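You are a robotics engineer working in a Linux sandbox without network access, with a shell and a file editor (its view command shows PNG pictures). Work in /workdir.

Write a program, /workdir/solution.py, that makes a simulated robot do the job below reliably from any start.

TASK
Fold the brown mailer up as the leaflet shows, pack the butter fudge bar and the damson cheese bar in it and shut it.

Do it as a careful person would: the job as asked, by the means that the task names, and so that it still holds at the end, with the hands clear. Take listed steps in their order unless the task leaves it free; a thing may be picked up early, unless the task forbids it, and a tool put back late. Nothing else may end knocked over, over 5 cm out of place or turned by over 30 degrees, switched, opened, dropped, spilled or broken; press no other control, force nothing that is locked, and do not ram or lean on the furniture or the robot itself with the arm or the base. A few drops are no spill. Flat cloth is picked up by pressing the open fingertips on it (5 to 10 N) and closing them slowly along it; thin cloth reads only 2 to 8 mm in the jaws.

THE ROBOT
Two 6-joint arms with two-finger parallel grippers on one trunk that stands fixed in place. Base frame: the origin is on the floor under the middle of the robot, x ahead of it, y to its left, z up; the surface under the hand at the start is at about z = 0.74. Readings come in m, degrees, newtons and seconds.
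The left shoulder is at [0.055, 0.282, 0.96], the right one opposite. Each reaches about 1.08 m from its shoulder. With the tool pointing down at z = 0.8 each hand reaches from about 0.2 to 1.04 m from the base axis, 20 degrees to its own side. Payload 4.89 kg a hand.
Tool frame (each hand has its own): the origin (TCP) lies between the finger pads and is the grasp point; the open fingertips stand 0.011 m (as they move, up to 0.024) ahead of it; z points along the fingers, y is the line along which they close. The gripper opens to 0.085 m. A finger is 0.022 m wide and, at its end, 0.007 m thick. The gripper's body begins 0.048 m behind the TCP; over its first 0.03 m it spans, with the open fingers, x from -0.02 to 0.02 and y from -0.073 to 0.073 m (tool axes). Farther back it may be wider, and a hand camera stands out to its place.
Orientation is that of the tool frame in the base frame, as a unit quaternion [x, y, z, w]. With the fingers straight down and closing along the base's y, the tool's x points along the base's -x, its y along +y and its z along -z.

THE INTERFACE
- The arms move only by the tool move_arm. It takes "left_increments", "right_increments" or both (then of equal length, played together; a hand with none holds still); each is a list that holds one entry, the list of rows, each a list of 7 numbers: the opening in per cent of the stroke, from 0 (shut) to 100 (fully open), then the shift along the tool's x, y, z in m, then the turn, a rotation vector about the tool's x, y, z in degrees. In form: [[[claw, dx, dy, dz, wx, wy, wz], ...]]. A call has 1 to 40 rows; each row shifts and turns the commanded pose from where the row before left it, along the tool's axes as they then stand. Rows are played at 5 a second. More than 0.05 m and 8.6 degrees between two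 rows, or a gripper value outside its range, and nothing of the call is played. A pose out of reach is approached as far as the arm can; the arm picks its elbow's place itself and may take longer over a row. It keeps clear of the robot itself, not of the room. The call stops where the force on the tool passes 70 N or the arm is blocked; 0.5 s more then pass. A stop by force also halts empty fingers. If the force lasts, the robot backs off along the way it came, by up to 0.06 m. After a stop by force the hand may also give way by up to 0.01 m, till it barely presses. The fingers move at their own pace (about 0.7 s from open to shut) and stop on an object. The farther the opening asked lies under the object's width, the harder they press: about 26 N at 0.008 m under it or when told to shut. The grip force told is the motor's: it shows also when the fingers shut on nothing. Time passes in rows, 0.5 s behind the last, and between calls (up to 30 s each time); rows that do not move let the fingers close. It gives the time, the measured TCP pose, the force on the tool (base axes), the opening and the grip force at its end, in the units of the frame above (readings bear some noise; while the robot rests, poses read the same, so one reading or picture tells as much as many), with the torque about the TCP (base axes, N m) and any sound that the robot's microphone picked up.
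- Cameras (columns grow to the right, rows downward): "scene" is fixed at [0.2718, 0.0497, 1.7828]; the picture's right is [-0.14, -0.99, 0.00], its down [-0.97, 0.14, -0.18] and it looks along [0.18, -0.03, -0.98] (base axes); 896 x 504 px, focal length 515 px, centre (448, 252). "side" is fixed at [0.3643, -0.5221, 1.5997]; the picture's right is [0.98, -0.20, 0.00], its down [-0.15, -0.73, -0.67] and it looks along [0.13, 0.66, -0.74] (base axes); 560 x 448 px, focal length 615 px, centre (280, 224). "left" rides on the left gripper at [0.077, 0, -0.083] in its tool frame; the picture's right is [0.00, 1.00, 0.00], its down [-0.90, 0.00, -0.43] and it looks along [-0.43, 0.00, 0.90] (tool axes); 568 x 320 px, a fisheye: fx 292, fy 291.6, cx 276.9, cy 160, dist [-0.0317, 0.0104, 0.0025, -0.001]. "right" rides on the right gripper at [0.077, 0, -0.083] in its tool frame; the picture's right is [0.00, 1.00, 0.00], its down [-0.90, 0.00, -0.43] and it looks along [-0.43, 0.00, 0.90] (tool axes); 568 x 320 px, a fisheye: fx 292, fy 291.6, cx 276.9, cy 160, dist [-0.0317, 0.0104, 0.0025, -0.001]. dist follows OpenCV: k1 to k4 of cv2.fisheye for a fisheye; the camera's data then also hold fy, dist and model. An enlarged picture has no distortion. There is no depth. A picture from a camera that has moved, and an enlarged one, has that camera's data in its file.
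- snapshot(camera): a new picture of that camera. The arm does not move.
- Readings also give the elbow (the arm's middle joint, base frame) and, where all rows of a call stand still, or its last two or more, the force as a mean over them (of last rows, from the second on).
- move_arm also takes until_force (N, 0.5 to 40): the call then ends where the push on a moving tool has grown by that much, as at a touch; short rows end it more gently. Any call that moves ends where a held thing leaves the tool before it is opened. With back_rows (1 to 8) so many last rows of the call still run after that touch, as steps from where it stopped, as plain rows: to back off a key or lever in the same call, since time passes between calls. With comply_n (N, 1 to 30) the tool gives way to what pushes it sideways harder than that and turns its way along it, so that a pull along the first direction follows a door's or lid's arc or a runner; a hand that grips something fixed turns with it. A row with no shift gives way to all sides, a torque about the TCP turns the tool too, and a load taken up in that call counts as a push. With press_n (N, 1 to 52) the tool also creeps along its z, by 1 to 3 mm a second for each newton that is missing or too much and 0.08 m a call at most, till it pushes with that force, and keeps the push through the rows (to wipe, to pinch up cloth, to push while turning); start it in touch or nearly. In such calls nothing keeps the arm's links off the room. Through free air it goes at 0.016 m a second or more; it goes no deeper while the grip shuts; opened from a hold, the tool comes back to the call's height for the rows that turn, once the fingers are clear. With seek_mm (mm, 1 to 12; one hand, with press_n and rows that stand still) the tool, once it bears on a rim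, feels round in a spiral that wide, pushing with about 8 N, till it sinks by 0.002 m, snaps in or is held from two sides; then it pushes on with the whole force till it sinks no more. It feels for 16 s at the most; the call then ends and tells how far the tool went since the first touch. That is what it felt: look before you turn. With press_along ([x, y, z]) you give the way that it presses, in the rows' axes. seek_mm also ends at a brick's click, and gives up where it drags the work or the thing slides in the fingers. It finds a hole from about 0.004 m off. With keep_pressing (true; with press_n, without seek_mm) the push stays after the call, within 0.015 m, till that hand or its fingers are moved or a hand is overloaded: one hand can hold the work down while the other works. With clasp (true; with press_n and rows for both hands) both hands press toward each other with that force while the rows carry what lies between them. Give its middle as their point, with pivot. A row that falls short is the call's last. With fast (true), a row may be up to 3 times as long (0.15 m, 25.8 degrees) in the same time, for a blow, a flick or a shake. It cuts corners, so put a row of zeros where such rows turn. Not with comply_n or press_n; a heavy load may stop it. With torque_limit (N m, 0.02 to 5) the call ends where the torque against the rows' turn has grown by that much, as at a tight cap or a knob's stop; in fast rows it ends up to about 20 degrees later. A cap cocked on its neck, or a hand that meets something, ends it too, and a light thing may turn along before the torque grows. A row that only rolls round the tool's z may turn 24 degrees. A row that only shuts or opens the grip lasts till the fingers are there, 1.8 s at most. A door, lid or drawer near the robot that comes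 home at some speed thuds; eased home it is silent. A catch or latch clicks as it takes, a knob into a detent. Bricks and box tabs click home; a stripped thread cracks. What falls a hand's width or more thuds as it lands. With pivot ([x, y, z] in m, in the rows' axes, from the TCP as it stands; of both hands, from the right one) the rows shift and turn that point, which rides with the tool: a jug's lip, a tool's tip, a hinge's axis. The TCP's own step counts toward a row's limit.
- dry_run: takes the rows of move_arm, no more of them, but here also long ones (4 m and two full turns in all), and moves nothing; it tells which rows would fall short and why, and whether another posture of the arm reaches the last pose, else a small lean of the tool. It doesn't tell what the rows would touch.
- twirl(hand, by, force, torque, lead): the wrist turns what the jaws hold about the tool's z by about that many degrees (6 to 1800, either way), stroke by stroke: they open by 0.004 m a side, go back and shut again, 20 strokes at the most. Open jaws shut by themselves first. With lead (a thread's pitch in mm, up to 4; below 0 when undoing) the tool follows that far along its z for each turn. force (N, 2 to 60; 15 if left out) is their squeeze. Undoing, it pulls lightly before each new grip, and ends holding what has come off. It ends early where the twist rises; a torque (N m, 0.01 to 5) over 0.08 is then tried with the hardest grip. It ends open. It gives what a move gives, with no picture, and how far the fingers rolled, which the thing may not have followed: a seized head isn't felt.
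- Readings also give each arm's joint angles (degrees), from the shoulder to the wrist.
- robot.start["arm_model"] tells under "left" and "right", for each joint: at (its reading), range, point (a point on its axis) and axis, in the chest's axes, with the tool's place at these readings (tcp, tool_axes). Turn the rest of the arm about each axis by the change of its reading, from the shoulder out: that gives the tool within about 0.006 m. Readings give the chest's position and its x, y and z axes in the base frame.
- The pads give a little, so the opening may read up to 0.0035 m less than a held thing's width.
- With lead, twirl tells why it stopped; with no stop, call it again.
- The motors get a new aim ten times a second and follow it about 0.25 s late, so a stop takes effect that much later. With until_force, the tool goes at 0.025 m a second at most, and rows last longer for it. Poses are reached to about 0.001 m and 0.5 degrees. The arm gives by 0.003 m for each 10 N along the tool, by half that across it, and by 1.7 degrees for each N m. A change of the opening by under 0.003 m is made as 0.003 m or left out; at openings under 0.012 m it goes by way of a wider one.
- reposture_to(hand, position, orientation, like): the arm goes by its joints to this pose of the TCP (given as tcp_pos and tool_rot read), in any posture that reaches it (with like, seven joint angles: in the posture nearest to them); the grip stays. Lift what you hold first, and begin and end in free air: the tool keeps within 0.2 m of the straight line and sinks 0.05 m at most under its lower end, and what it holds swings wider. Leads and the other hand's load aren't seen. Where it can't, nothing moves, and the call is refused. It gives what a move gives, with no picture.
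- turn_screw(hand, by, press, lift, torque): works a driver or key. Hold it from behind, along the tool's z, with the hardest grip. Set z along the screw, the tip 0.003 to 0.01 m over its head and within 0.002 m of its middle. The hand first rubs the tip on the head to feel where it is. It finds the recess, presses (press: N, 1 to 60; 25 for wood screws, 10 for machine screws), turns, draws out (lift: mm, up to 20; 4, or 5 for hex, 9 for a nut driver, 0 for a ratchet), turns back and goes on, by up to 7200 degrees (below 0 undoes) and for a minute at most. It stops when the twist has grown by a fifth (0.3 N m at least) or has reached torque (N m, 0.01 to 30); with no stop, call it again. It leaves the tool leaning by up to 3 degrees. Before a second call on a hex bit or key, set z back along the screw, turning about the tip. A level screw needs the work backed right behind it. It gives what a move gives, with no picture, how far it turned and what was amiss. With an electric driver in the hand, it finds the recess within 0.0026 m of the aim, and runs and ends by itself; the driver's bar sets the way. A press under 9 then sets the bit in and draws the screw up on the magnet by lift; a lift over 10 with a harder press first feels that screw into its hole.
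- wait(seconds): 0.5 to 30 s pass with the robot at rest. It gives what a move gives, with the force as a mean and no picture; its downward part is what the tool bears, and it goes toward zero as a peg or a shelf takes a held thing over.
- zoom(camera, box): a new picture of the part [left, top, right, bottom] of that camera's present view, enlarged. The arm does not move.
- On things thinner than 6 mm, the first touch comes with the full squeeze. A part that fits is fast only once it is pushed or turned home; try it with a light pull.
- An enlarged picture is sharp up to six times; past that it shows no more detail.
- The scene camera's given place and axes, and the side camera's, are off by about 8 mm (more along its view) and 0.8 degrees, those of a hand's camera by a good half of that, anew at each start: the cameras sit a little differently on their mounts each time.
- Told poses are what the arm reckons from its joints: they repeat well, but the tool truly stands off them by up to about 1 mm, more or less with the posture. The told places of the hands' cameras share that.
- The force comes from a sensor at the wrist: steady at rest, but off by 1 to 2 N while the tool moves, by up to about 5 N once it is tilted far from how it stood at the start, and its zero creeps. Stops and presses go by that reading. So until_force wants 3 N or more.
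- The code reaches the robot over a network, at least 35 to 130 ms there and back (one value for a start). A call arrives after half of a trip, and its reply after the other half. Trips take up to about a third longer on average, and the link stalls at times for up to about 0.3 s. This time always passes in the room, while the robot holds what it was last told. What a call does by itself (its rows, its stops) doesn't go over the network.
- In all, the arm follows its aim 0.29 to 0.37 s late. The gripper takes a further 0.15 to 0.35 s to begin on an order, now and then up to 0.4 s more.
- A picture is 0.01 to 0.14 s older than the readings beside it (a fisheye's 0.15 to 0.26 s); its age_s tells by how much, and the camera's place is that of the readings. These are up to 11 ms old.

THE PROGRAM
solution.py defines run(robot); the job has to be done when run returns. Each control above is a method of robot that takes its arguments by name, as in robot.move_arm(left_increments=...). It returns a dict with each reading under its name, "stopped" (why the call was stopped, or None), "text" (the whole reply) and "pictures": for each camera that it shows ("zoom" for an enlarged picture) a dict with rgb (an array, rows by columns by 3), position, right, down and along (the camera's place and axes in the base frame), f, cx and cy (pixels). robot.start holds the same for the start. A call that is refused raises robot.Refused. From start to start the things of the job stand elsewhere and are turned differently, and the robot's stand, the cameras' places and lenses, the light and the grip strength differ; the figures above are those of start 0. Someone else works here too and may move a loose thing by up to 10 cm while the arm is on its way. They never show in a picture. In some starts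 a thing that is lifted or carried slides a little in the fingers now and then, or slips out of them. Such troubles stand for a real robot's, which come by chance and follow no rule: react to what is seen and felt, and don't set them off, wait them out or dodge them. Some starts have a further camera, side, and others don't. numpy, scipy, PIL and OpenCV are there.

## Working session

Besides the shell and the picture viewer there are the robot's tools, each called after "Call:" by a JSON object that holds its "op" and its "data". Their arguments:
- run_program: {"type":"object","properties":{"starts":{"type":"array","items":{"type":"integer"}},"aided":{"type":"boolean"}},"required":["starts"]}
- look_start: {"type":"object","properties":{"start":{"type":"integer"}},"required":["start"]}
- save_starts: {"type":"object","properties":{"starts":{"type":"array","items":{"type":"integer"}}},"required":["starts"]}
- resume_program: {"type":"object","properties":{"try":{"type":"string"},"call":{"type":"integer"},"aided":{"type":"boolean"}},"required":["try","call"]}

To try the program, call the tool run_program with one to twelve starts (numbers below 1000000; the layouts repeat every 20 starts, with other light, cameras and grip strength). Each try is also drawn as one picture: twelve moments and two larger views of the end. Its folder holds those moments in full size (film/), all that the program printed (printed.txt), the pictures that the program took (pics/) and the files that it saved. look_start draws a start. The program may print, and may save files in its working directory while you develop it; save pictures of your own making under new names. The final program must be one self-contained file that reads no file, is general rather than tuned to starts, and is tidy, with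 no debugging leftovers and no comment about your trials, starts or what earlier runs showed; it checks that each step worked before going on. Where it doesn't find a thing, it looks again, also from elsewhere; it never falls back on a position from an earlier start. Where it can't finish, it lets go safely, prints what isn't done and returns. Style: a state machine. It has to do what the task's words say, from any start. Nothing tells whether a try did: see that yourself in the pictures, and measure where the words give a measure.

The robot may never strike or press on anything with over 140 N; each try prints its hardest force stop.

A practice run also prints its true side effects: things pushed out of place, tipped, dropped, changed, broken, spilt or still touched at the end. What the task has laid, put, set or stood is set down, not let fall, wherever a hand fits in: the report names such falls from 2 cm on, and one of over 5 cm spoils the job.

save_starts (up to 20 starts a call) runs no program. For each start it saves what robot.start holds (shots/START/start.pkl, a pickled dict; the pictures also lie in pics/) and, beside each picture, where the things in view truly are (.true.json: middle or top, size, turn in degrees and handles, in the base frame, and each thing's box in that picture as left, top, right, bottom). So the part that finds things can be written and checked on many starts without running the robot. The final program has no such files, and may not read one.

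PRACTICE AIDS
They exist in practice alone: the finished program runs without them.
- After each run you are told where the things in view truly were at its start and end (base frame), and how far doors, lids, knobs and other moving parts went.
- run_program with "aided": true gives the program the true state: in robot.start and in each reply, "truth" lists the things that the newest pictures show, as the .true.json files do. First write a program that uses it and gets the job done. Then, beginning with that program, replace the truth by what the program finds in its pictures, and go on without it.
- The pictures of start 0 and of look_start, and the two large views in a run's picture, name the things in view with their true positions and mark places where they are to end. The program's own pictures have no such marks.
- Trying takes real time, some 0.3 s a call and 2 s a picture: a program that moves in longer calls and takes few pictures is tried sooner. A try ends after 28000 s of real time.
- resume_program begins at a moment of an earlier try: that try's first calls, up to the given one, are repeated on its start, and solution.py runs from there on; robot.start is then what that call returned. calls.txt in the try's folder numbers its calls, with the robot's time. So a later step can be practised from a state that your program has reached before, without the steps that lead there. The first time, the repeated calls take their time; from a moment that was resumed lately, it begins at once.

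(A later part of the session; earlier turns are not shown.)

Call:
{"op": "run_program", "data": {"starts": [0,1,3,4,8,10,11,12,13,14,15,19], "aided": true}}

```text
start 0: the program ran to its end; ended at 697 s after 350 calls; force stops 1, the hardest at 70 N; side effects: none; picture: runs/035_start0/film.png
truly, at the start (base frame, m): brown mailer middle [0.357, -0.067, 0.741], turned -67.0 degrees; butter fudge bar middle [0.534, 0.316, 0.75], turned -70.0 degrees; brown mailer inside top [0.361, -0.065, 0.743], turned -67.0 degrees; damson cheese bar middle [0.535, -0.232, 0.75], turned -42.0 degrees; leaflet middle [0.848, -0.105, 0.873], turned -92.0 degrees; brown mailer left lid wing middle [0.486, 0.103, 0.741], turned to 0.0 degrees (shut 90.0, open 0.0); brown mailer right lid wing middle [0.568, -0.094, 0.741], turned to 0.0 degrees (shut 90.0, open 0.0); brown mailer tuck flap middle [0.607, 0.038, 0.741], turned to -0.0 degrees (shut 90.0, open 0.0); brown mailer right inner wall middle [0.435, -0.251, 0.741], turned to 0.0 degrees (shut 90.0, open 0.0); brown mailer right back ear middle [0.486, -0.139, 0.741], turned to 0.0 degrees (shut 90.0, open 0.0); brown mailer right wall top middle [0.421, -0.218, 0.741], turned to 0.0 degrees (shut 90.0, open 0.0); brown mailer left back ear middle [0.397, 0.076, 0.741], turned to 0.0 degrees (shut 90.0, open 0.0); brown mailer lid middle [0.527, 0.004, 0.741], turned to -0.0 degrees (shut 90.0, open 0.0); brown mailer right outer wall middle [0.407, -0.184, 0.741], turned to -0.0 degrees (shut 90.0, open 0.0); brown mailer back wall middle [0.443, -0.031, 0.741], turned to -0.0 degrees (shut 90.0, open 0.0)
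truly, at the end (base frame, m): brown mailer middle [0.411, -0.034, 0.741], turned -90.0 degrees; butter fudge bar middle [0.413, 0.015, 0.753], turned 1.0 degrees; brown mailer inside top [0.415, -0.034, 0.743], turned -90.0 degrees; brown mailer left wall top middle [0.411, 0.057, 0.809], turned to 87.6 degrees (shut 90.0, open 0.0); brown mailer right wall top middle [0.41, -0.124, 0.808], turned to 93.1 degrees (shut 90.0, open 0.0); brown mailer left outer wall middle [0.411, 0.06, 0.775], turned to 89.6 degrees (shut 90.0, open 0.0); brown mailer right outer wall middle [0.41, -0.127, 0.775], turned to 89.6 degrees (shut 90.0, open 0.0); brown mailer left lid wing middle [0.412, 0.048, 0.781], turned to 90.7 degrees (shut 90.0, open 0.0); brown mailer left front ear middle [0.378, 0.057, 0.774], turned to 89.5 degrees (shut 90.0, open 0.0); brown mailer left inner wall middle [0.411, 0.053, 0.776], turned to 91.7 degrees (shut 90.0, open 0.0); brown mailer right lid wing middle [0.411, -0.115, 0.781], turned to 91.3 degrees (shut 90.0, open 0.0); brown mailer right inner wall middle [0.41, -0.12, 0.775], turned to 86.3 degrees (shut 90.0, open 0.0); brown mailer left back ear middle [0.443, 0.056, 0.773], turned to 89.5 degrees (shut 90.0, open 0.0); brown mailer right back ear middle [0.442, -0.124, 0.773], turned to 89.5 degrees (shut 90.0, open 0.0); brown mailer lid middle [0.411, -0.034, 0.806], turned to 91.2 degrees (shut 90.0, open 0.0); brown mailer front wall middle [0.351, -0.033, 0.775], turned to 89.3 degrees (shut 90.0, open 0.0)
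truly, parts that move: brown mailer left lid wing turns from 90 (shut) to 0 (open) degrees: 0 at the start, 0 to 166.9 on the way, 90.7 at the end; brown mailer right lid wing turns from 90 (shut) to 0 (open) degrees: 0 at the start, 0 to 167.4 on the way, 91.3 at the end; brown mailer tuck flap turns from 90 (shut) to 0 (open) degrees: -0 at the start, -41.9 to 111 on the way, 88.4 at the end; brown mailer right inner wall turns from 90 (shut) to 0 (open) degrees: 0 at the start, 0 to 131.6 on the way, 86.3 at the end; brown mailer right back ear turns from 90 (shut) to 0 (open) degrees: 0 at the start, -64.4 to 156.5 on the way, 89.5 at the end; brown mailer right wall top turns from 90 (shut) to 0 (open) degrees: 0 at the start, -0.8 to 94.8 on the way, 93.1 at the end; brown mailer left back ear turns from 90 (shut) to 0 (open) degrees: 0 at the start, -64.4 to 158 on the way, 89.5 at the end; brown mailer lid turns from 90 (shut) to 0 (open) degrees: -0 at the start, -1.5 to 91.2 on the way, 91.2 at the end

start 1: the program ran to its end; ended at 632 s after 313 calls; force stops 0; side effects: none; picture: runs/035_start1/film.png
truly, at the start (base frame, m): brown mailer middle [0.595, 0.089, 0.741], turned -145.0 degrees; butter fudge bar middle [0.603, 0.396, 0.75], turned -153.0 degrees; brown mailer inside top [0.597, 0.085, 0.743], turned -145.0 degrees; damson cheese bar middle [0.647, -0.319, 0.75], turned -32.0 degrees; brown mailer right lid wing middle [0.614, -0.123, 0.741], turned to 0.0 degrees (shut 90.0, open 0.0); brown mailer tuck flap middle [0.752, -0.132, 0.741], turned to -0.0 degrees (shut 90.0, open 0.0); brown mailer lid middle [0.701, -0.061, 0.741], turned to -0.0 degrees (shut 90.0, open 0.0); brown mailer right back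 ear middle [0.553, -0.053, 0.741], turned to 0.0 degrees (shut 90.0, open 0.0); brown mailer back wall middle [0.649, 0.013, 0.741], turned to -0.0 degrees (shut 90.0, open 0.0); brown mailer left lid wing middle [0.789, 0.001, 0.741], turned to 0.0 degrees (shut 90.0, open 0.0); brown mailer right outer wall middle [0.491, 0.015, 0.741], turned to -0.0 degrees (shut 90.0, open 0.0); brown mailer right wall top middle [0.461, -0.006, 0.741], turned to 0.0 degrees (shut 90.0, open 0.0); brown mailer right inner wall middle [0.432, -0.027, 0.741], turned to 0.0 degrees (shut 90.0, open 0.0); brown mailer left front ear middle [0.637, 0.23, 0.741], turned to -0.0 degrees (shut 90.0, open 0.0); brown mailer front wall middle [0.542, 0.164, 0.741], turned to 0.0 degrees (shut 90.0, open 0.0); brown mailer left back ear middle [0.743, 0.082, 0.741], turned to 0.0 degrees (shut 90.0, open 0.0)
truly, at the end (base frame, m): brown mailer middle [0.475, -0.021, 0.741], turned -93.0 degrees; butter fudge bar middle [0.48, 0.028, 0.753], turned 178.0 degrees; brown mailer inside top [0.479, -0.021, 0.743], turned -93.0 degrees; damson cheese bar middle [0.478, -0.039, 0.753], turned -3.0 degrees; brown mailer left wall top middle [0.479, 0.069, 0.808], turned to 91.7 degrees (shut 90.0, open 0.0); brown mailer right wall top middle [0.471, -0.111, 0.808], turned to 92.7 degrees (shut 90.0, open 0.0); brown mailer left outer wall middle [0.479, 0.072, 0.775], turned to 89.6 degrees (shut 90.0, open 0.0); brown mailer right outer wall middle [0.471, -0.115, 0.775], turned to 89.6 degrees (shut 90.0, open 0.0); brown mailer left lid wing middle [0.479, 0.06, 0.781], turned to 91.0 degrees (shut 90.0, open 0.0); brown mailer left front ear middle [0.446, 0.07, 0.774], turned to 89.5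 degrees (shut 90.0, open 0.0); brown mailer right lid wing middle [0.472, -0.103, 0.781], turned to 91.3 degrees (shut 90.0, open 0.0); brown mailer left inner wall middle [0.479, 0.065, 0.775], turned to 87.7 degrees (shut 90.0, open 0.0); brown mailer right front ear middle [0.438, -0.11, 0.774], turned to 89.5 degrees (shut 90.0, open 0.0); brown mailer right inner wall middle [0.471, -0.108, 0.775], turned to 86.6 degrees (shut 90.0, open 0.0); brown mailer left back ear middle [0.511, 0.067, 0.773], turned to 89.5 degrees (shut 90.0, open 0.0); brown mailer right back ear middle [0.503, -0.113, 0.773], turned to 89.5 degrees (shut 90.0, open 0.0)
truly, parts that move: brown mailer right lid wing turns from 90 (shut) to 0 (open) degrees: 0 at the start, 0 to 167.6 on the way, 91.3 at the end; brown mailer tuck flap turns from 90 (shut) to 0 (open) degrees: -0 at the start, -42.4 to 112.5 on the way, 88.3 at the end; brown mailer lid turns from 90 (shut) to 0 (open) degrees: -0 at the start, -1.7 to 91.3 on the way, 91.3 at the end; brown mailer right back ear turns from 90 (shut) to 0 (open) degrees: 0 at the start, -60.3 to 158.4 on the way, 89.5 at the end; brown mailer back wall turns from 90 (shut) to 0 (open) degrees: -0 at the start, -0 to 158.7 on the way, 91 at the end; brown mailer left lid wing turns from 90 (shut) to 0 (open) degrees: 0 at the start, 0 to 167.4 on the way, 91 at the end; brown mailer right outer wall turns from 90 (shut) to 0 (open) degrees: -0 at the start, -0.1 to 90.5 on the way, 89.6 at the end; brown mailer right wall top turns from 90 (shut) to 0 (open) degrees: 0 at the start, -1 to 93.7 on the way, 92.7 at the end

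start 3: the program ran to its end; ended at 629 s after 315 calls; force stops 0; side effects: none; picture: runs/035_start3/film.png
truly, at the start (base frame, m): brown mailer middle [0.488, 0.071, 0.741], turned -86.0 degrees; butter fudge bar middle [0.469, 0.395, 0.75], turned 154.0 degrees; brown mailer inside top [0.492, 0.071, 0.743], turned -86.0 degrees; damson cheese bar middle [0.508, -0.238, 0.75], turned 163.0 degrees; brown mailer right wall top middle [0.498, -0.093, 0.741], turned to 0.0 degrees (shut 90.0, open 0.0); brown mailer right back ear middle [0.586, -0.04, 0.741], turned to 0.0 degrees (shut 90.0, open 0.0); brown mailer left lid wing middle [0.665, 0.189, 0.741], turned to 0.0 degrees (shut 90.0, open 0.0); brown mailer right outer wall middle [0.495, -0.056, 0.741], turned to -0.0 degrees (shut 90.0, open 0.0); brown mailer right inner wall middle [0.5, -0.129, 0.741], turned to 0.0 degrees (shut 90.0, open 0.0); brown mailer left back ear middle [0.571, 0.192, 0.741], turned to 0.0 degrees (shut 90.0, open 0.0); brown mailer left inner wall middle [0.475, 0.271, 0.741], turned to 0.0 degrees (shut 90.0, open 0.0); brown mailer left wall top middle [0.477, 0.234, 0.741], turned to 0.0 degrees (shut 90.0, open 0.0); brown mailer right lid wing middle [0.678, -0.025, 0.741], turned to 0.0 degrees (shut 90.0, open 0.0); brown mailer left outer wall middle [0.48, 0.198, 0.741], turned to -0.0 degrees (shut 90.0, open 0.0); brown mailer right front ear middle [0.404, -0.051, 0.741], turned to -0.0 degrees (shut 90.0, open 0.0); brown mailer back wall middle [0.58, 0.077, 0.741], turned to -0.0 degrees (shut 90.0, open 0.0)
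truly, at the end (base frame, m): brown mailer middle [0.475, -0.002, 0.741], turned -87.0 degrees; butter fudge bar middle [0.473, 0.046, 0.753], turned -177.0 degrees; brown mailer inside top [0.479, -0.002, 0.743], turned -87.0 degrees; damson cheese bar middle [0.479, -0.018, 0.753], turned -177.0 degrees; brown mailer left wall top middle [0.471, 0.088, 0.809], turned to 90.4 degrees (shut 90.0, open 0.0); brown mailer right wall top middle [0.479, -0.092, 0.808], turned to 92.2 degrees (shut 90.0, open 0.0); brown mailer left outer wall middle [0.471, 0.091, 0.775], turned to 89.6 degrees (shut 90.0, open 0.0); brown mailer right outer wall middle [0.48, -0.096, 0.775], turned to 89.6 degrees (shut 90.0, open 0.0); brown mailer left lid wing middle [0.472, 0.079, 0.781], turned to 91.2 degrees (shut 90.0, open 0.0); brown mailer left front ear middle [0.438, 0.086, 0.774], turned to 89.5 degrees (shut 90.0, open 0.0); brown mailer left inner wall middle [0.471, 0.084, 0.775], turned to 89.0 degrees (shut 90.0, open 0.0); brown mailer right front ear middle [0.446, -0.094, 0.774], turned to 89.5 degrees (shut 90.0, open 0.0); brown mailer right lid wing middle [0.48, -0.083, 0.781], turned to 91.8 degrees (shut 90.0, open 0.0); brown mailer right inner wall middle [0.479, -0.089, 0.775], turned to 87.1 degrees (shut 90.0, open 0.0); brown mailer left back ear middle [0.503, 0.089, 0.773], turned to 89.5 degrees (shut 90.0, open 0.0); brown mailer right back ear middle [0.511, -0.091, 0.773], turned to 89.5 degrees (shut 90.0, open 0.0)
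truly, parts that move: brown mailer right wall top turns from 90 (shut) to 0 (open) degrees: 0 at the start, -0.4 to 93.1 on the way, 92.2 at the end; brown mailer right back ear turns from 90 (shut) to 0 (open) degrees: 0 at the start, -61.7 to 157.6 on the way, 89.5 at the end; brown mailer left lid wing turns from 90 (shut) to 0 (open) degrees: 0 at the start, 0 to 167.7 on the way, 91.2 at the end; brown mailer right outer wall turns from 90 (shut) to 0 (open) degrees: -0 at the start, -0 to 90.5 on the way, 89.6 at the end; brown mailer right inner wall turns from 90 (shut) to 0 (open) degrees: 0 at the start, 0 to 130.8 on the way, 87.1 at the end; brown mailer left back ear turns from 90 (shut) to 0 (open) degrees: 0 at the start, -61.7 to 157.8 on the way, 89.5 at the end; brown mailer left inner wall turns from 90 (shut) to 0 (open) degrees: 0 at the start, 0 to 126.4 on the way, 89 at the end; brown mailer left wall top turns from 90 (shut) to 0 (open) degrees: 0 at the start, -0.4 to 91 on the way, 90.4 at the end

start 4: the program ran to its end; ended at 628 s after 323 calls; force stops 0; side effects: none; picture: runs/035_start4/film.png
truly, at the start (base frame, m): brown mailer middle [0.612, 0.04, 0.741], turned -141.0 degrees; butter fudge bar middle [0.597, 0.352, 0.75], turned 96.0 degrees; brown mailer inside top [0.615, 0.037, 0.743], turned -141.0 degrees; damson cheese bar middle [0.657, -0.334, 0.75], turned -142.0 degrees; brown mailer right lid wing middle [0.646, -0.17, 0.741], turned to 0.0 degrees (shut 90.0, open 0.0); brown mailer tuck flap middle [0.784, -0.169, 0.741], turned to -0.0 degrees (shut 90.0, open 0.0); brown mailer left front ear middle [0.644, 0.185, 0.741], turned to -0.0 degrees (shut 90.0, open 0.0); brown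 mailer lid middle [0.728, -0.102, 0.741], turned to -0.0 degrees (shut 90.0, open 0.0); brown mailer right back ear middle [0.58, -0.104, 0.741], turned to 0.0 degrees (shut 90.0, open 0.0); brown mailer left inner wall middle [0.767, 0.167, 0.741], turned to 0.0 degrees (shut 90.0, open 0.0); brown mailer back wall middle [0.671, -0.031, 0.741], turned to -0.0 degrees (shut 90.0, open 0.0); brown mailer left wall top middle [0.739, 0.144, 0.741], turned to 0.0 degrees (shut 90.0, open 0.0); brown mailer left outer wall middle [0.71, 0.121, 0.741], turned to -0.0 degrees (shut 90.0, open 0.0); brown mailer left lid wing middle [0.811, -0.034, 0.741], turned to 0.0 degrees (shut 90.0, open 0.0); brown mailer front wall middle [0.554, 0.112, 0.741], turned to 0.0 degrees (shut 90.0, open 0.0); brown mailer right outer wall middle [0.514, -0.04, 0.741], turned to -0.0 degrees (shut 90.0, open 0.0)
truly, at the end (base frame, m): brown mailer middle [0.497, -0.028, 0.741], turned -91.0 degrees; butter fudge bar middle [0.498, 0.021, 0.753], turned 180.0 degrees; brown mailer inside top [0.501, -0.028, 0.743], turned -91.0 degrees; damson cheese bar middle [0.498, -0.045, 0.753], turned 179.0 degrees; brown mailer right wall top middle [0.495, -0.118, 0.808], turned to 92.7 degrees (shut 90.0, open 0.0); brown mailer left wall top middle [0.498, 0.062, 0.809], turned to 87.5 degrees (shut 90.0, open 0.0); brown mailer right outer wall middle [0.495, -0.121, 0.775], turned to 89.6 degrees (shut 90.0, open 0.0); brown mailer left outer wall middle [0.498, 0.066, 0.775], turned to 89.6 degrees (shut 90.0, open 0.0); brown mailer right lid wing middle [0.496, -0.109, 0.781], turned to 90.8 degrees (shut 90.0, open 0.0); brown mailer right front ear middle [0.462, -0.117, 0.774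], turned to 89.5 degrees (shut 90.0, open 0.0); brown mailer left lid wing middle [0.499, 0.054, 0.781], turned to 90.6 degrees (shut 90.0, open 0.0); brown mailer left front ear middle [0.465, 0.063, 0.774], turned to 89.5 degrees (shut 90.0, open 0.0); brown mailer right inner wall middle [0.495, -0.114, 0.775], turned to 86.7 degrees (shut 90.0, open 0.0); brown mailer left inner wall middle [0.498, 0.059, 0.776], turned to 91.9 degrees (shut 90.0, open 0.0); brown mailer right back ear middle [0.527, -0.118, 0.773], turned to 89.5 degrees (shut 90.0, open 0.0); brown mailer left back ear middle [0.53, 0.062, 0.773], turned to 89.5 degrees (shut 90.0, open 0.0)
truly, parts that move: brown mailer right lid wing turns from 90 (shut) to 0 (open) degrees: 0 at the start, 0 to 166.7 on the way, 90.8 at the end; brown mailer tuck flap turns from 90 (shut) to 0 (open) degrees: -0 at the start, -42.7 to 112.2 on the way, 88.4 at the end; brown mailer left front ear turns from 90 (shut) to 0 (open) degrees: -0 at the start, -64.8 to 156.9 on the way, 89.5 at the end; brown mailer lid turns from 90 (shut) to 0 (open) degrees: -0 at the start, -1.5 to 91.2 on the way, 91.2 at the end; brown mailer right back ear turns from 90 (shut) to 0 (open) degrees: 0 at the start, -57.5 to 157.1 on the way, 89.5 at the end; brown mailer left inner wall turns from 90 (shut) to 0 (open) degrees: 0 at the start, 0 to 125.7 on the way, 91.9 at the end; brown mailer back wall turns from 90 (shut) to 0 (open) degrees: -0 at the start, -0 to 157.9 on the way, 91.1 at the end; brown mailer left wall top turns from 90 (shut) to 0 (open) degrees: 0 at the start, -0.5 to 87.7 on the way, 87.5 at the end

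start 8: the program ran to its end; ended at 664 s after 321 calls; force stops 0; side effects: none; picture: runs/035_start8/film.png
truly, at the start (base frame, m): brown mailer middle [0.662, -0.16, 0.741], turned 0.0 degrees; butter fudge bar middle [0.773, 0.239, 0.75], turned 101.0 degrees; brown mailer inside top [0.662, -0.156, 0.743], turned 0.0 degrees; damson cheese bar middle [0.721, -0.452, 0.75], turned -132.0 degrees; brown mailer tuck flap middle [0.66, 0.111, 0.741], turned to -0.0 degrees (shut 90.0, open 0.0); brown mailer lid middle [0.661, 0.024, 0.741], turned to -0.0 degrees (shut 90.0, open 0.0); brown mailer left lid wing middle [0.554, 0.024, 0.741], turned to 0.0 degrees (shut 90.0, open 0.0); brown mailer right lid wing middle [0.767, 0.025, 0.741], turned to 0.0 degrees (shut 90.0, open 0.0); brown mailer back wall middle [0.661, -0.067, 0.741], turned to -0.0 degrees (shut 90.0, open 0.0); brown mailer left back ear middle [0.545, -0.069, 0.741], turned to 0.0 degrees (shut 90.0, open 0.0); brown mailer right back ear middle [0.777, -0.068, 0.741], turned to 0.0 degrees (shut 90.0, open 0.0); brown mailer left front ear middle [0.546, -0.252, 0.741], turned to -0.0 degrees (shut 90.0, open 0.0); brown mailer front wall middle [0.662, -0.252, 0.741], turned to 0.0 degrees (shut 90.0, open 0.0); brown mailer left outer wall middle [0.535, -0.16, 0.741], turned to -0.0 degrees (shut 90.0, open 0.0); brown mailer right outer wall middle [0.789, -0.159, 0.741], turned to -0.0 degrees (shut 90.0, open 0.0); brown mailer left wall top middle [0.498, -0.161, 0.741], turned to 0.0 degrees (shut 90.0, open 0.0)
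truly, at the end (base frame, m): brown mailer middle [0.473, -0.035, 0.741], turned -87.0 degrees; butter fudge bar middle [0.472, 0.014, 0.753], turned -176.0 degrees; brown mailer inside top [0.477, -0.034, 0.743], turned -87.0 degrees; damson cheese bar middle [0.476, -0.053, 0.753], turned -176.0 degrees; brown mailer left wall top middle [0.469, 0.056, 0.808], turned to 91.2 degrees (shut 90.0, open 0.0); brown mailer right wall top middle [0.478, -0.125, 0.808], turned to 92.9 degrees (shut 90.0, open 0.0); brown mailer left outer wall middle [0.468, 0.059, 0.775], turned to 89.6 degrees (shut 90.0, open 0.0); brown mailer right outer wall middle [0.478, -0.128, 0.775], turned to 89.6 degrees (shut 90.0, open 0.0); brown mailer left lid wing middle [0.47, 0.047, 0.782], turned to 92.0 degrees (shut 90.0, open 0.0); brown mailer left front ear middle [0.436, 0.054, 0.774], turned to 89.5 degrees (shut 90.0, open 0.0); brown mailer left inner wall middle [0.469, 0.052, 0.775], turned to 88.1 degrees (shut 90.0, open 0.0); brown mailer right lid wing middle [0.479, -0.116, 0.782], turned to 91.1 degrees (shut 90.0, open 0.0); brown mailer right front ear middle [0.445, -0.126, 0.774], turned to 89.5 degrees (shut 90.0, open 0.0); brown mailer right inner wall middle [0.478, -0.121, 0.775], turned to 86.5 degrees (shut 90.0, open 0.0); brown mailer left back ear middle [0.501, 0.057, 0.773], turned to 89.5 degrees (shut 90.0, open 0.0); brown mailer right back ear middle [0.51, -0.123, 0.773], turned to 89.5 degrees (shut 90.0, open 0.0)
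truly, parts that move: brown mailer tuck flap turns from 90 (shut) to 0 (open) degrees: -0 at the start, -42 to 114.1 on the way, 88.8 at the end; brown mailer lid turns from 90 (shut) to 0 (open) degrees: -0 at the start, -1.8 to 90.8 on the way, 90.8 at the end; brown mailer left lid wing turns from 90 (shut) to 0 (open) degrees: 0 at the start, 0 to 168.5 on the way, 92 at the end; brown mailer right lid wing turns from 90 (shut) to 0 (open) degrees: 0 at the start, 0 to 166.7 on the way, 91.1 at the end; brown mailer back wall turns from 90 (shut) to 0 (open) degrees: -0 at the start, -0 to 160.6 on the way, 91 at the end; brown mailer left back ear turns from 90 (shut) to 0 (open) degrees: 0 at the start, -66.5 to 157.5 on the way, 89.5 at the end; brown mailer right back ear turns from 90 (shut) to 0 (open) degrees: 0 at the start, -66.5 to 158.1 on the way, 89.5 at the end; brown mailer left front ear turns from 90 (shut) to 0 (open) degrees: -0 at the start, -69.1 to 159 on the way, 89.5 at the end

start 10: the program ran to its end; ended at 659 s after 315 calls; force stops 0; side effects: none; picture: runs/035_start10/film.png
truly, at the start (base frame, m): brown mailer middle [0.51, 0.044, 0.741], turned -99.0 degrees; butter fudge bar middle [0.757, 0.374, 0.75], turned 60.0 degrees; brown mailer inside top [0.514, 0.043, 0.743], turned -99.0 degrees; damson cheese bar middle [0.57, -0.247, 0.75], turned -131.0 degrees; brown mailer right lid wing middle [0.675, -0.09, 0.741], turned to 0.0 degrees (shut 90.0, open 0.0); brown mailer right back ear middle [0.582, -0.085, 0.741], turned to 0.0 degrees (shut 90.0, open 0.0); brown mailer right inner wall middle [0.479, -0.154, 0.741], turned to 0.0 degrees (shut 90.0, open 0.0); brown mailer right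 wall top middle [0.484, -0.118, 0.741], turned to 0.0 degrees (shut 90.0, open 0.0); brown mailer right outer wall middle [0.49, -0.082, 0.741], turned to -0.0 degrees (shut 90.0, open 0.0); brown mailer lid middle [0.691, 0.015, 0.741], turned to -0.0 degrees (shut 90.0, open 0.0); brown mailer back wall middle [0.601, 0.029, 0.741], turned to -0.0 degrees (shut 90.0, open 0.0); brown mailer left inner wall middle [0.541, 0.241, 0.741], turned to 0.0 degrees (shut 90.0, open 0.0); brown mailer tuck flap middle [0.777, 0.002, 0.741], turned to -0.0 degrees (shut 90.0, open 0.0); brown mailer left wall top middle [0.535, 0.206, 0.741], turned to 0.0 degrees (shut 90.0, open 0.0); brown mailer right front ear middle [0.402, -0.057, 0.741], turned to -0.0 degrees (shut 90.0, open 0.0); brown mailer left back ear middle [0.618, 0.145, 0.741], turned to 0.0 degrees (shut 90.0, open 0.0)
truly, at the end (base frame, m): brown mailer middle [0.487, -0.009, 0.741], turned -91.0 degrees; butter fudge bar middle [0.49, 0.038, 0.753], turned -4.0 degrees; brown mailer inside top [0.491, -0.009, 0.743], turned -91.0 degrees; damson cheese bar middle [0.487, -0.028, 0.753], turned 179.0 degrees; brown mailer left wall top middle [0.489, 0.081, 0.808], turned to 91.7 degrees (shut 90.0, open 0.0); brown mailer right wall top middle [0.485, -0.099, 0.808], turned to 92.3 degrees (shut 90.0, open 0.0); brown mailer left outer wall middle [0.489, 0.084, 0.775], turned to 89.6 degrees (shut 90.0, open 0.0); brown mailer right outer wall middle [0.485, -0.103, 0.775], turned to 89.6 degrees (shut 90.0, open 0.0); brown mailer left lid wing middle [0.489, 0.072, 0.782], turned to 91.0 degrees (shut 90.0, open 0.0); brown mailer left front ear middle [0.456, 0.081, 0.774], turned to 89.5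 degrees (shut 90.0, open 0.0); brown mailer left inner wall middle [0.489, 0.077, 0.775], turned to 87.7 degrees (shut 90.0, open 0.0); brown mailer right lid wing middle [0.486, -0.091, 0.782], turned to 91.2 degrees (shut 90.0, open 0.0); brown mailer right front ear middle [0.452, -0.099, 0.774], turned to 89.5 degrees (shut 90.0, open 0.0); brown mailer right inner wall middle [0.485, -0.096, 0.775], turned to 87.1 degrees (shut 90.0, open 0.0); brown mailer left back ear middle [0.521, 0.08, 0.773], turned to 89.5 degrees (shut 90.0, open 0.0); brown mailer right back ear middle [0.517, -0.1, 0.773], turned to 89.5 degrees (shut 90.0, open 0.0)
truly, parts that move: brown mailer right lid wing turns from 90 (shut) to 0 (open) degrees: 0 at the start, 0 to 166.8 on the way, 91.2 at the end; brown mailer right back ear turns from 90 (shut) to 0 (open) degrees: 0 at the start, -67.8 to 156.7 on the way, 89.5 at the end; brown mailer right inner wall turns from 90 (shut) to 0 (open) degrees: 0 at the start, 0 to 129.5 on the way, 87.1 at the end; brown mailer right wall top turns from 90 (shut) to 0 (open) degrees: 0 at the start, -0.8 to 93 on the way, 92.3 at the end; brown mailer right outer wall turns from 90 (shut) to 0 (open) degrees: -0 at the start, -0.1 to 90.5 on the way, 89.6 at the end; brown mailer lid turns from 90 (shut) to 0 (open) degrees: -0 at the start, -1.8 to 90.4 on the way, 90.4 at the end; brown mailer back wall turns from 90 (shut) to 0 (open) degrees: -0 at the start, -0 to 160.9 on the way, 91.1 at the end; brown mailer left inner wall turns from 90 (shut) to 0 (open) degrees: 0 at the start, 0 to 128.1 on the way, 87.7 at the end

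start 11: the program ran to its end; ended at 645 s after 332 calls; force stops 1, the hardest at 70 N; side effects: none; picture: runs/035_start11/film.png
truly, at the start (base frame, m): brown mailer middle [0.483, -0.024, 0.741], turned -85.0 degrees; butter fudge bar middle [0.408, 0.266, 0.75], turned -41.0 degrees; brown mailer inside top [0.487, -0.024, 0.743], turned -85.0 degrees; damson cheese bar middle [0.669, -0.449, 0.75], turned 62.0 degrees; brown mailer left back ear middle [0.563, 0.1, 0.741], turned to 0.0 degrees (shut 90.0, open 0.0); brown mailer left wall top middle [0.468, 0.139, 0.741], turned to 0.0 degrees (shut 90.0, open 0.0); brown mailer left inner wall middle [0.465, 0.175, 0.741], turned to 0.0 degrees (shut 90.0, open 0.0); brown mailer left outer wall middle [0.472, 0.102, 0.741], turned to -0.0 degrees (shut 90.0, open 0.0); brown mailer left lid wing middle [0.656, 0.099, 0.741], turned to 0.0 degrees (shut 90.0, open 0.0); brown mailer left front ear middle [0.382, 0.083, 0.741], turned to -0.0 degrees (shut 90.0, open 0.0); brown mailer back wall middle [0.575, -0.016, 0.741], turned to -0.0 degrees (shut 90.0, open 0.0); brown mailer right inner wall middle [0.502, -0.224, 0.741], turned to 0.0 degrees (shut 90.0, open 0.0); brown mailer lid middle [0.666, -0.008, 0.741], turned to -0.0 degrees (shut 90.0, open 0.0); brown mailer right wall top middle [0.498, -0.188, 0.741], turned to 0.0 degrees (shut 90.0, open 0.0); brown mailer right back ear middle [0.585, -0.132, 0.741], turned to 0.0 degrees (shut 90.0, open 0.0); brown mailer front wall middle [0.391, -0.033, 0.741], turned to 0.0 degrees (shut 90.0, open 0.0)
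truly, at the end (base frame, m): brown mailer middle [0.432, -0.034, 0.741], turned -88.0 degrees; butter fudge bar middle [0.43, 0.016, 0.753], turned 2.0 degrees; brown mailer inside top [0.436, -0.033, 0.743], turned -88.0 degrees; damson cheese bar middle [0.435, -0.051, 0.753], turned 2.0 degrees; brown mailer right wall top middle [0.435, -0.124, 0.808], turned to 92.6 degrees (shut 90.0, open 0.0); brown mailer left wall top middle [0.429, 0.057, 0.809], turned to 89.7 degrees (shut 90.0, open 0.0); brown mailer right outer wall middle [0.435, -0.127, 0.775], turned to 89.6 degrees (shut 90.0, open 0.0); brown mailer left outer wall middle [0.429, 0.06, 0.775], turned to 89.6 degrees (shut 90.0, open 0.0); brown mailer right lid wing middle [0.436, -0.115, 0.782], turned to 91.3 degrees (shut 90.0, open 0.0); brown mailer right front ear middle [0.402, -0.125, 0.774], turned to 89.5 degrees (shut 90.0, open 0.0); brown mailer right inner wall middle [0.435, -0.12, 0.775], turned to 86.8 degrees (shut 90.0, open 0.0); brown mailer left lid wing middle [0.43, 0.047, 0.782], turned to 92.9 degrees (shut 90.0, open 0.0); brown mailer left front ear middle [0.396, 0.055, 0.774], turned to 89.5 degrees (shut 90.0, open 0.0); brown mailer left inner wall middle [0.429, 0.053, 0.776], turned to 89.7 degrees (shut 90.0, open 0.0); brown mailer right back ear middle [0.467, -0.123, 0.773], turned to 89.5 degrees (shut 90.0, open 0.0); brown mailer left back ear middle [0.461, 0.058, 0.773], turned to 89.5 degrees (shut 90.0, open 0.0)
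truly, parts that move: brown mailer left back ear turns from 90 (shut) to 0 (open) degrees: 0 at the start, -63 to 157.8 on the way, 89.5 at the end; brown mailer left wall top turns from 90 (shut) to 0 (open) degrees: 0 at the start, -0.4 to 90.9 on the way, 89.7 at the end; brown mailer left inner wall turns from 90 (shut) to 0 (open) degrees: 0 at the start, 0 to 125.8 on the way, 89.7 at the end; brown mailer left outer wall turns from 90 (shut) to 0 (open) degrees: -0 at the start, -0.9 to 90.5 on the way, 89.6 at the end; brown mailer left lid wing turns from 90 (shut) to 0 (open) degrees: 0 at the start, 0 to 165.8 on the way, 92.9 at the end; brown mailer left front ear turns from 90 (shut) to 0 (open) degrees: -0 at the start, -69.8 to 157.1 on the way, 89.5 at the end; brown mailer back wall turns from 90 (shut) to 0 (open) degrees: -0 at the start, -0 to 159.5 on the way, 91.1 at the end; brown mailer right inner wall turns from 90 (shut) to 0 (open) degrees: 0 at the start, 0 to 129.5 on the way, 86.8 at the end

start 12: the program ran to its end; ended at 743 s after 372 calls; force stops 0; side effects: none; picture: runs/035_start12/film.png
truly, at the start (base frame, m): brown mailer middle [0.594, -0.105, 0.741], turned -126.0 degrees; butter fudge bar middle [0.704, 0.29, 0.75], turned -155.0 degrees; brown mailer inside top [0.597, -0.107, 0.743], turned -126.0 degrees; damson cheese bar middle [0.643, -0.393, 0.75], turned -81.0 degrees; brown mailer left front ear middle [0.588, 0.043, 0.741], turned to -0.0 degrees (shut 90.0, open 0.0); brown mailer left wall top middle [0.689, 0.028, 0.742], turned to -0.0 degrees (shut 90.0, open 0.0); brown mailer left outer wall middle [0.668, -0.002, 0.742], turned to 0.0 degrees (shut 90.0, open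 0.0); brown mailer front wall middle [0.519, -0.051, 0.741], turned to 0.0 degrees (shut 90.0, open 0.0); brown mailer left inner wall middle [0.711, 0.058, 0.742], turned to -0.0 degrees (shut 90.0, open 0.0); brown mailer right lid wing middle [0.681, -0.299, 0.742], turned to 0.0 degrees (shut 90.0, open 0.0); brown mailer right back ear middle [0.601, -0.252, 0.741], turned to -0.0 degrees (shut 90.0, open 0.0); brown mailer right inner wall middle [0.478, -0.268, 0.741], turned to 0.0 degrees (shut 90.0, open 0.0); brown mailer left back ear middle [0.736, -0.063, 0.741], turned to 0.0 degrees (shut 90.0, open 0.0); brown mailer right wall top middle [0.499, -0.238, 0.741], turned to 0.0 degrees (shut 90.0, open 0.0); brown mailer right outer wall middle [0.52, -0.208, 0.741], turned to -0.0 degrees (shut 90.0, open 0.0); brown mailer right front ear middle [0.452, -0.146, 0.742], turned to 0.0 degrees (shut 90.0, open 0.0)
truly, at the end (base frame, m): brown mailer middle [0.484, -0.032, 0.741], turned -90.0 degrees; butter fudge bar middle [0.486, 0.018, 0.753], turned -179.0 degrees; brown mailer inside top [0.488, -0.032, 0.743], turned -90.0 degrees; damson cheese bar middle [0.486, -0.049, 0.753], turned 0.0 degrees; brown mailer right wall top middle [0.484, -0.123, 0.808], turned to 92.6 degrees (shut 90.0, open 0.0); brown mailer left wall top middle [0.484, 0.058, 0.808], turned to 91.4 degrees (shut 90.0, open 0.0); brown mailer right outer wall middle [0.484, -0.126, 0.775], turned to 89.6 degrees (shut 90.0, open 0.0); brown mailer left outer wall middle [0.484, 0.061, 0.775], turned to 89.6 degrees (shut 90.0, open 0.0); brown mailer right lid wing middle [0.485, -0.114, 0.782], turned to 91.5 degrees (shut 90.0, open 0.0); brown mailer right front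 ear middle [0.451, -0.122, 0.774], turned to 89.5 degrees (shut 90.0, open 0.0); brown mailer left lid wing middle [0.485, 0.05, 0.782], turned to 90.2 degrees (shut 90.0, open 0.0); brown mailer right inner wall middle [0.484, -0.119, 0.775], turned to 86.8 degrees (shut 90.0, open 0.0); brown mailer left front ear middle [0.451, 0.058, 0.774], turned to 89.5 degrees (shut 90.0, open 0.0); brown mailer left inner wall middle [0.484, 0.054, 0.775], turned to 88.0 degrees (shut 90.0, open 0.0); brown mailer right back ear middle [0.516, -0.122, 0.773], turned to 89.5 degrees (shut 90.0, open 0.0); brown mailer left back ear middle [0.516, 0.058, 0.773], turned to 89.5 degrees (shut 90.0, open 0.0)
truly, parts that move: brown mailer left front ear turns from 90 (shut) to 0 (open) degrees: -0 at the start, -66.8 to 157.4 on the way, 89.5 at the end; brown mailer left wall top turns from 90 (shut) to 0 (open) degrees: -0 at the start, -0.6 to 93 on the way, 91.4 at the end; brown mailer left outer wall turns from 90 (shut) to 0 (open) degrees: 0 at the start, -1.6 to 90.4 on the way, 89.6 at the end; brown mailer front wall turns from 90 (shut) to 0 (open) degrees: 0 at the start, 0 to 160.5 on the way, 89.3 at the end; brown mailer left inner wall turns from 90 (shut) to 0 (open) degrees: -0 at the start, -0 to 126.9 on the way, 88 at the end; brown mailer right lid wing turns from 90 (shut) to 0 (open) degrees: 0 at the start, 0 to 166.9 on the way, 91.5 at the end; brown mailer right back ear turns from 90 (shut) to 0 (open) degrees: -0 at the start, -68.7 to 157.9 on the way, 89.5 at the end; brown mailer right inner wall turns from 90 (shut) to 0 (open) degrees: 0 at the start, 0 to 130.9 on the way, 86.8 at the end

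start 13: the program ran to its end; ended at 675 s after 356 calls; force stops 2, the hardest at 77 N; side effects: none; picture: runs/035_start13/film.png
truly, at the start (base frame, m): brown mailer middle [0.381, -0.046, 0.741], turned -59.0 degrees; butter fudge bar middle [0.53, 0.222, 0.75], turned 154.0 degrees; brown mailer inside top [0.385, -0.044, 0.743], turned -59.0 degrees; damson cheese bar middle [0.513, -0.349, 0.75], turned -139.0 degrees; brown mailer right inner wall middle [0.486, -0.217, 0.741], turned to 0.0 degrees (shut 90.0, open 0.0); brown mailer left lid wing middle [0.483, 0.141, 0.741], turned to 0.0 degrees (shut 90.0, open 0.0); brown mailer tuck flap middle [0.612, 0.095, 0.741], turned to -0.0 degrees (shut 90.0, open 0.0); brown mailer lid middle [0.538, 0.05, 0.741], turned to -0.0 degrees (shut 90.0, open 0.0); brown mailer right wall top middle [0.467, -0.186, 0.741], turned to 0.0 degrees (shut 90.0, open 0.0); brown mailer left back ear middle [0.399, 0.101, 0.741], turned to 0.0 degrees (shut 90.0, open 0.0); brown mailer right outer wall middle [0.448, -0.154, 0.741], turned to -0.0 degrees (shut 90.0, open 0.0); brown mailer back wall middle [0.461, 0.002, 0.741], turned to -0.0 degrees (shut 90.0, open 0.0); leaflet middle [0.802, 0.044, 0.873], turned -76.0 degrees; brown mailer right back ear middle [0.52, -0.098, 0.741], turned to 0.0 degrees (shut 90.0, open 0.0); brown mailer right lid wing middle [0.594, -0.041, 0.741], turned to 0.0 degrees (shut 90.0, open 0.0); brown mailer right front ear middle [0.364, -0.193, 0.741], turned to -0.0 degrees (shut 90.0, open 0.0)
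truly, at the end (base frame, m): brown mailer middle [0.391, -0.036, 0.741], turned -84.0 degrees; butter fudge bar middle [0.386, 0.012, 0.753], turned -174.0 degrees; brown mailer inside top [0.395, -0.036, 0.743], turned -84.0 degrees; damson cheese bar middle [0.395, -0.052, 0.753], turned -175.0 degrees; brown mailer right wall top middle [0.4, -0.126, 0.808], turned to 93.1 degrees (shut 90.0, open 0.0); brown mailer left wall top middle [0.382, 0.054, 0.809], turned to 83.8 degrees (shut 90.0, open 0.0); brown mailer right outer wall middle [0.4, -0.129, 0.775], turned to 89.6 degrees (shut 90.0, open 0.0); brown mailer left outer wall middle [0.382, 0.057, 0.775], turned to 89.6 degrees (shut 90.0, open 0.0); brown mailer right lid wing middle [0.4, -0.117, 0.781], turned to 91.2 degrees (shut 90.0, open 0.0); brown mailer right front ear middle [0.367, -0.129, 0.774], turned to 89.5 degrees (shut 90.0, open 0.0); brown mailer left lid wing middle [0.384, 0.045, 0.781], turned to 90.7 degrees (shut 90.0, open 0.0); brown mailer left inner wall middle [0.383, 0.05, 0.776], turned to 95.5 degrees (shut 90.0, open 0.0); brown mailer left front ear middle [0.35, 0.05, 0.774], turned to 89.5 degrees (shut 90.0, open 0.0); brown mailer right inner wall middle [0.4, -0.122, 0.775], turned to 86.3 degrees (shut 90.0, open 0.0); brown mailer right back ear middle [0.432, -0.123, 0.773], turned to 89.5 degrees (shut 90.0, open 0.0); brown mailer left back ear middle [0.414, 0.057, 0.773], turned to 89.5 degrees (shut 90.0, open 0.0)
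truly, parts that move: brown mailer right inner wall turns from 90 (shut) to 0 (open) degrees: 0 at the start, 0 to 131.6 on the way, 86.3 at the end; brown mailer left lid wing turns from 90 (shut) to 0 (open) degrees: 0 at the start, 0 to 167.2 on the way, 90.7 at the end; brown mailer tuck flap turns from 90 (shut) to 0 (open) degrees: -0 at the start, -41.7 to 114.5 on the way, 88.4 at the end; brown mailer lid turns from 90 (shut) to 0 (open) degrees: -0 at the start, -1.4 to 91.2 on the way, 91.2 at the end; brown mailer right wall top turns from 90 (shut) to 0 (open) degrees: 0 at the start, -0.9 to 93.9 on the way, 93.1 at the end; brown mailer left back ear turns from 90 (shut) to 0 (open) degrees: 0 at the start, -60.3 to 157.4 on the way, 89.5 at the end; brown mailer right outer wall turns from 90 (shut) to 0 (open) degrees: -0 at the start, -0.1 to 90.5 on the way, 89.6 at the end; brown mailer back wall turns from 90 (shut) to 0 (open) degrees: -0 at the start, -0.3 to 158.8 on the way, 91.1 at the end

start 14: the program ran to its end; ended at 674 s after 337 calls; force stops 0; side effects: none; picture: runs/035_start14/film.png
truly, at the start (base frame, m): brown mailer middle [0.5, 0.049, 0.741], turned -78.0 degrees; butter fudge bar middle [0.549, 0.434, 0.75], turned 76.0 degrees; brown mailer inside top [0.504, 0.05, 0.743], turned -78.0 degrees; damson cheese bar middle [0.628, -0.257, 0.75], turned 88.0 degrees; brown mailer right inner wall middle [0.541, -0.147, 0.741], turned to 0.0 degrees (shut 90.0, open 0.0); brown mailer right wall top middle [0.533, -0.111, 0.741], turned to 0.0 degrees (shut 90.0, open 0.0); brown mailer right outer wall middle [0.526, -0.075, 0.741], turned to -0.0 degrees (shut 90.0, open 0.0); brown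 mailer right front ear middle [0.434, -0.083, 0.741], turned to -0.0 degrees (shut 90.0, open 0.0); brown mailer left wall top middle [0.466, 0.21, 0.741], turned to 0.0 degrees (shut 90.0, open 0.0); brown mailer right back ear middle [0.613, -0.046, 0.741], turned to 0.0 degrees (shut 90.0, open 0.0); brown mailer left inner wall middle [0.459, 0.245, 0.741], turned to 0.0 degrees (shut 90.0, open 0.0); brown mailer left outer wall middle [0.474, 0.173, 0.741], turned to -0.0 degrees (shut 90.0, open 0.0); brown mailer left back ear middle [0.565, 0.182, 0.741], turned to 0.0 degrees (shut 90.0, open 0.0); brown mailer left front ear middle [0.387, 0.144, 0.741], turned to -0.0 degrees (shut 90.0, open 0.0); brown mailer left lid wing middle [0.658, 0.191, 0.741], turned to 0.0 degrees (shut 90.0, open 0.0); brown mailer right lid wing middle [0.701, -0.018, 0.741], turned to 0.0 degrees (shut 90.0, open 0.0)
truly, at the end (base frame, m): brown mailer middle [0.484, -0.011, 0.741], turned -87.0 degrees; butter fudge bar middle [0.482, 0.036, 0.753], turned 3.0 degrees; brown mailer inside top [0.488, -0.011, 0.743], turned -87.0 degrees; damson cheese bar middle [0.487, -0.028, 0.753], turned -177.0 degrees; brown mailer left wall top middle [0.48, 0.079, 0.808], turned to 91.1 degrees (shut 90.0, open 0.0); brown mailer right wall top middle [0.489, -0.101, 0.808], turned to 92.0 degrees (shut 90.0, open 0.0); brown mailer left outer wall middle [0.48, 0.082, 0.775], turned to 89.6 degrees (shut 90.0, open 0.0); brown mailer right outer wall middle [0.489, -0.104, 0.775], turned to 89.6 degrees (shut 90.0, open 0.0); brown mailer left lid wing middle [0.481, 0.07, 0.781], turned to 91.2 degrees (shut 90.0, open 0.0); brown mailer left front ear middle [0.447, 0.077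, 0.774], turned to 89.5 degrees (shut 90.0, open 0.0); brown mailer right front ear middle [0.456, -0.103, 0.774], turned to 89.5 degrees (shut 90.0, open 0.0); brown mailer left inner wall middle [0.48, 0.075, 0.775], turned to 88.3 degrees (shut 90.0, open 0.0); brown mailer right lid wing middle [0.489, -0.092, 0.781], turned to 91.9 degrees (shut 90.0, open 0.0); brown mailer right inner wall middle [0.489, -0.097, 0.775], turned to 87.4 degrees (shut 90.0, open 0.0); brown mailer left back ear middle [0.512, 0.081, 0.773], turned to 89.5 degrees (shut 90.0, open 0.0); brown mailer right back ear middle [0.521, -0.1, 0.773], turned to 89.5 degrees (shut 90.0, open 0.0)
truly, parts that move: brown mailer right inner wall turns from 90 (shut) to 0 (open) degrees: 0 at the start, 0 to 130.1 on the way, 87.4 at the end; brown mailer right wall top turns from 90 (shut) to 0 (open) degrees: 0 at the start, -0.5 to 93.1 on the way, 92 at the end; brown mailer right outer wall turns from 90 (shut) to 0 (open) degrees: -0 at the start, -0.1 to 90.5 on the way, 89.6 at the end; brown mailer right front ear turns from 90 (shut) to 0 (open) degrees: -0 at the start, -68 to 158.6 on the way, 89.5 at the end; brown mailer left wall top turns from 90 (shut) to 0 (open) degrees: 0 at the start, -0.7 to 92.5 on the way, 91.1 at the end; brown mailer right back ear turns from 90 (shut) to 0 (open) degrees: 0 at the start, -64.1 to 156.4 on the way, 89.5 at the end; brown mailer left inner wall turns from 90 (shut) to 0 (open) degrees: 0 at the start, 0 to 127 on the way, 88.3 at the end; brown mailer left outer wall turns from 90 (shut) to 0 (open) degrees: -0 at the start, -0 to 90.5 on the way, 89.6 at the end

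start 15: the program ran to its end; ended at 632 s after 323 calls; force stops 0; side effects: none; picture: runs/035_start15/film.png
truly, at the start (base frame, m): brown mailer middle [0.436, 0.053, 0.741], turned -105.0 degrees; butter fudge bar middle [0.586, 0.371, 0.75], turned -61.0 degrees; brown mailer inside top [0.44, 0.052, 0.743], turned -105.0 degrees; damson cheese bar middle [0.48, -0.307, 0.75], turned -14.0 degrees; brown mailer right lid wing middle [0.587, -0.096, 0.741], turned to 0.0 degrees (shut 90.0, open 0.0); brown mailer tuck flap middle [0.698, -0.015, 0.741], turned to -0.0 degrees (shut 90.0, open 0.0); brown mailer lid middle [0.614, 0.007, 0.741], turned to -0.0 degrees (shut 90.0, open 0.0); brown mailer right back ear middle [0.495, -0.082, 0.741], turned to 0.0 degrees (shut 90.0, open 0.0); brown mailer back wall middle [0.526, 0.03, 0.741], turned to -0.0 degrees (shut 90.0, open 0.0); brown mailer left lid wing middle [0.641, 0.111, 0.741], turned to 0.0 degrees (shut 90.0, open 0.0); leaflet middle [0.861, 0.133, 0.873], turned -88.0 degrees; brown mailer right wall top middle [0.395, -0.105, 0.741], turned to 0.0 degrees (shut 90.0, open 0.0); brown mailer right inner wall middle [0.386, -0.14, 0.741], turned to 0.0 degrees (shut 90.0, open 0.0); brown mailer right outer wall middle [0.405, -0.069, 0.741], turned to -0.0 degrees (shut 90.0, open 0.0); brown mailer left inner wall middle [0.487, 0.247, 0.741], turned to 0.0 degrees (shut 90.0, open 0.0); brown mailer left wall top middle [0.478, 0.212, 0.741], turned to 0.0 degrees (shut 90.0, open 0.0)
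truly, at the end (base frame, m): brown mailer middle [0.444, -0.006, 0.741], turned -92.0 degrees; butter fudge bar middle [0.446, 0.042, 0.753], turned -2.0 degrees; brown mailer inside top [0.448, -0.006, 0.743], turned -92.0 degrees; damson cheese bar middle [0.446, -0.023, 0.753], turned -2.0 degrees; brown mailer left wall top middle [0.448, 0.084, 0.809], turned to 89.8 degrees (shut 90.0, open 0.0); brown mailer right wall top middle [0.44, -0.096, 0.808], turned to 92.8 degrees (shut 90.0, open 0.0); brown mailer right outer wall middle [0.44, -0.1, 0.775], turned to 89.6 degrees (shut 90.0, open 0.0); brown mailer left outer wall middle [0.448, 0.087, 0.775], turned to 89.6 degrees (shut 90.0, open 0.0); brown mailer right lid wing middle [0.441, -0.088, 0.781], turned to 90.8 degrees (shut 90.0, open 0.0); brown mailer left lid wing middle [0.448, 0.075, 0.781], turned to 90.6 degrees (shut 90.0, open 0.0); brown mailer right front ear middle [0.407, -0.095, 0.774], turned to 89.5 degrees (shut 90.0, open 0.0); brown mailer left front ear middle [0.415, 0.085, 0.774], turned to 89.5 degrees (shut 90.0, open 0.0); brown mailer left inner wall middle [0.447, 0.08, 0.776], turned to 89.6 degrees (shut 90.0, open 0.0); brown mailer right inner wall middle [0.44, -0.092, 0.775], turned to 86.6 degrees (shut 90.0, open 0.0); brown mailer left back ear middle [0.48, 0.083, 0.773], turned to 89.5 degrees (shut 90.0, open 0.0); brown mailer right back ear middle [0.472, -0.098, 0.773], turned to 89.5 degrees (shut 90.0, open 0.0)
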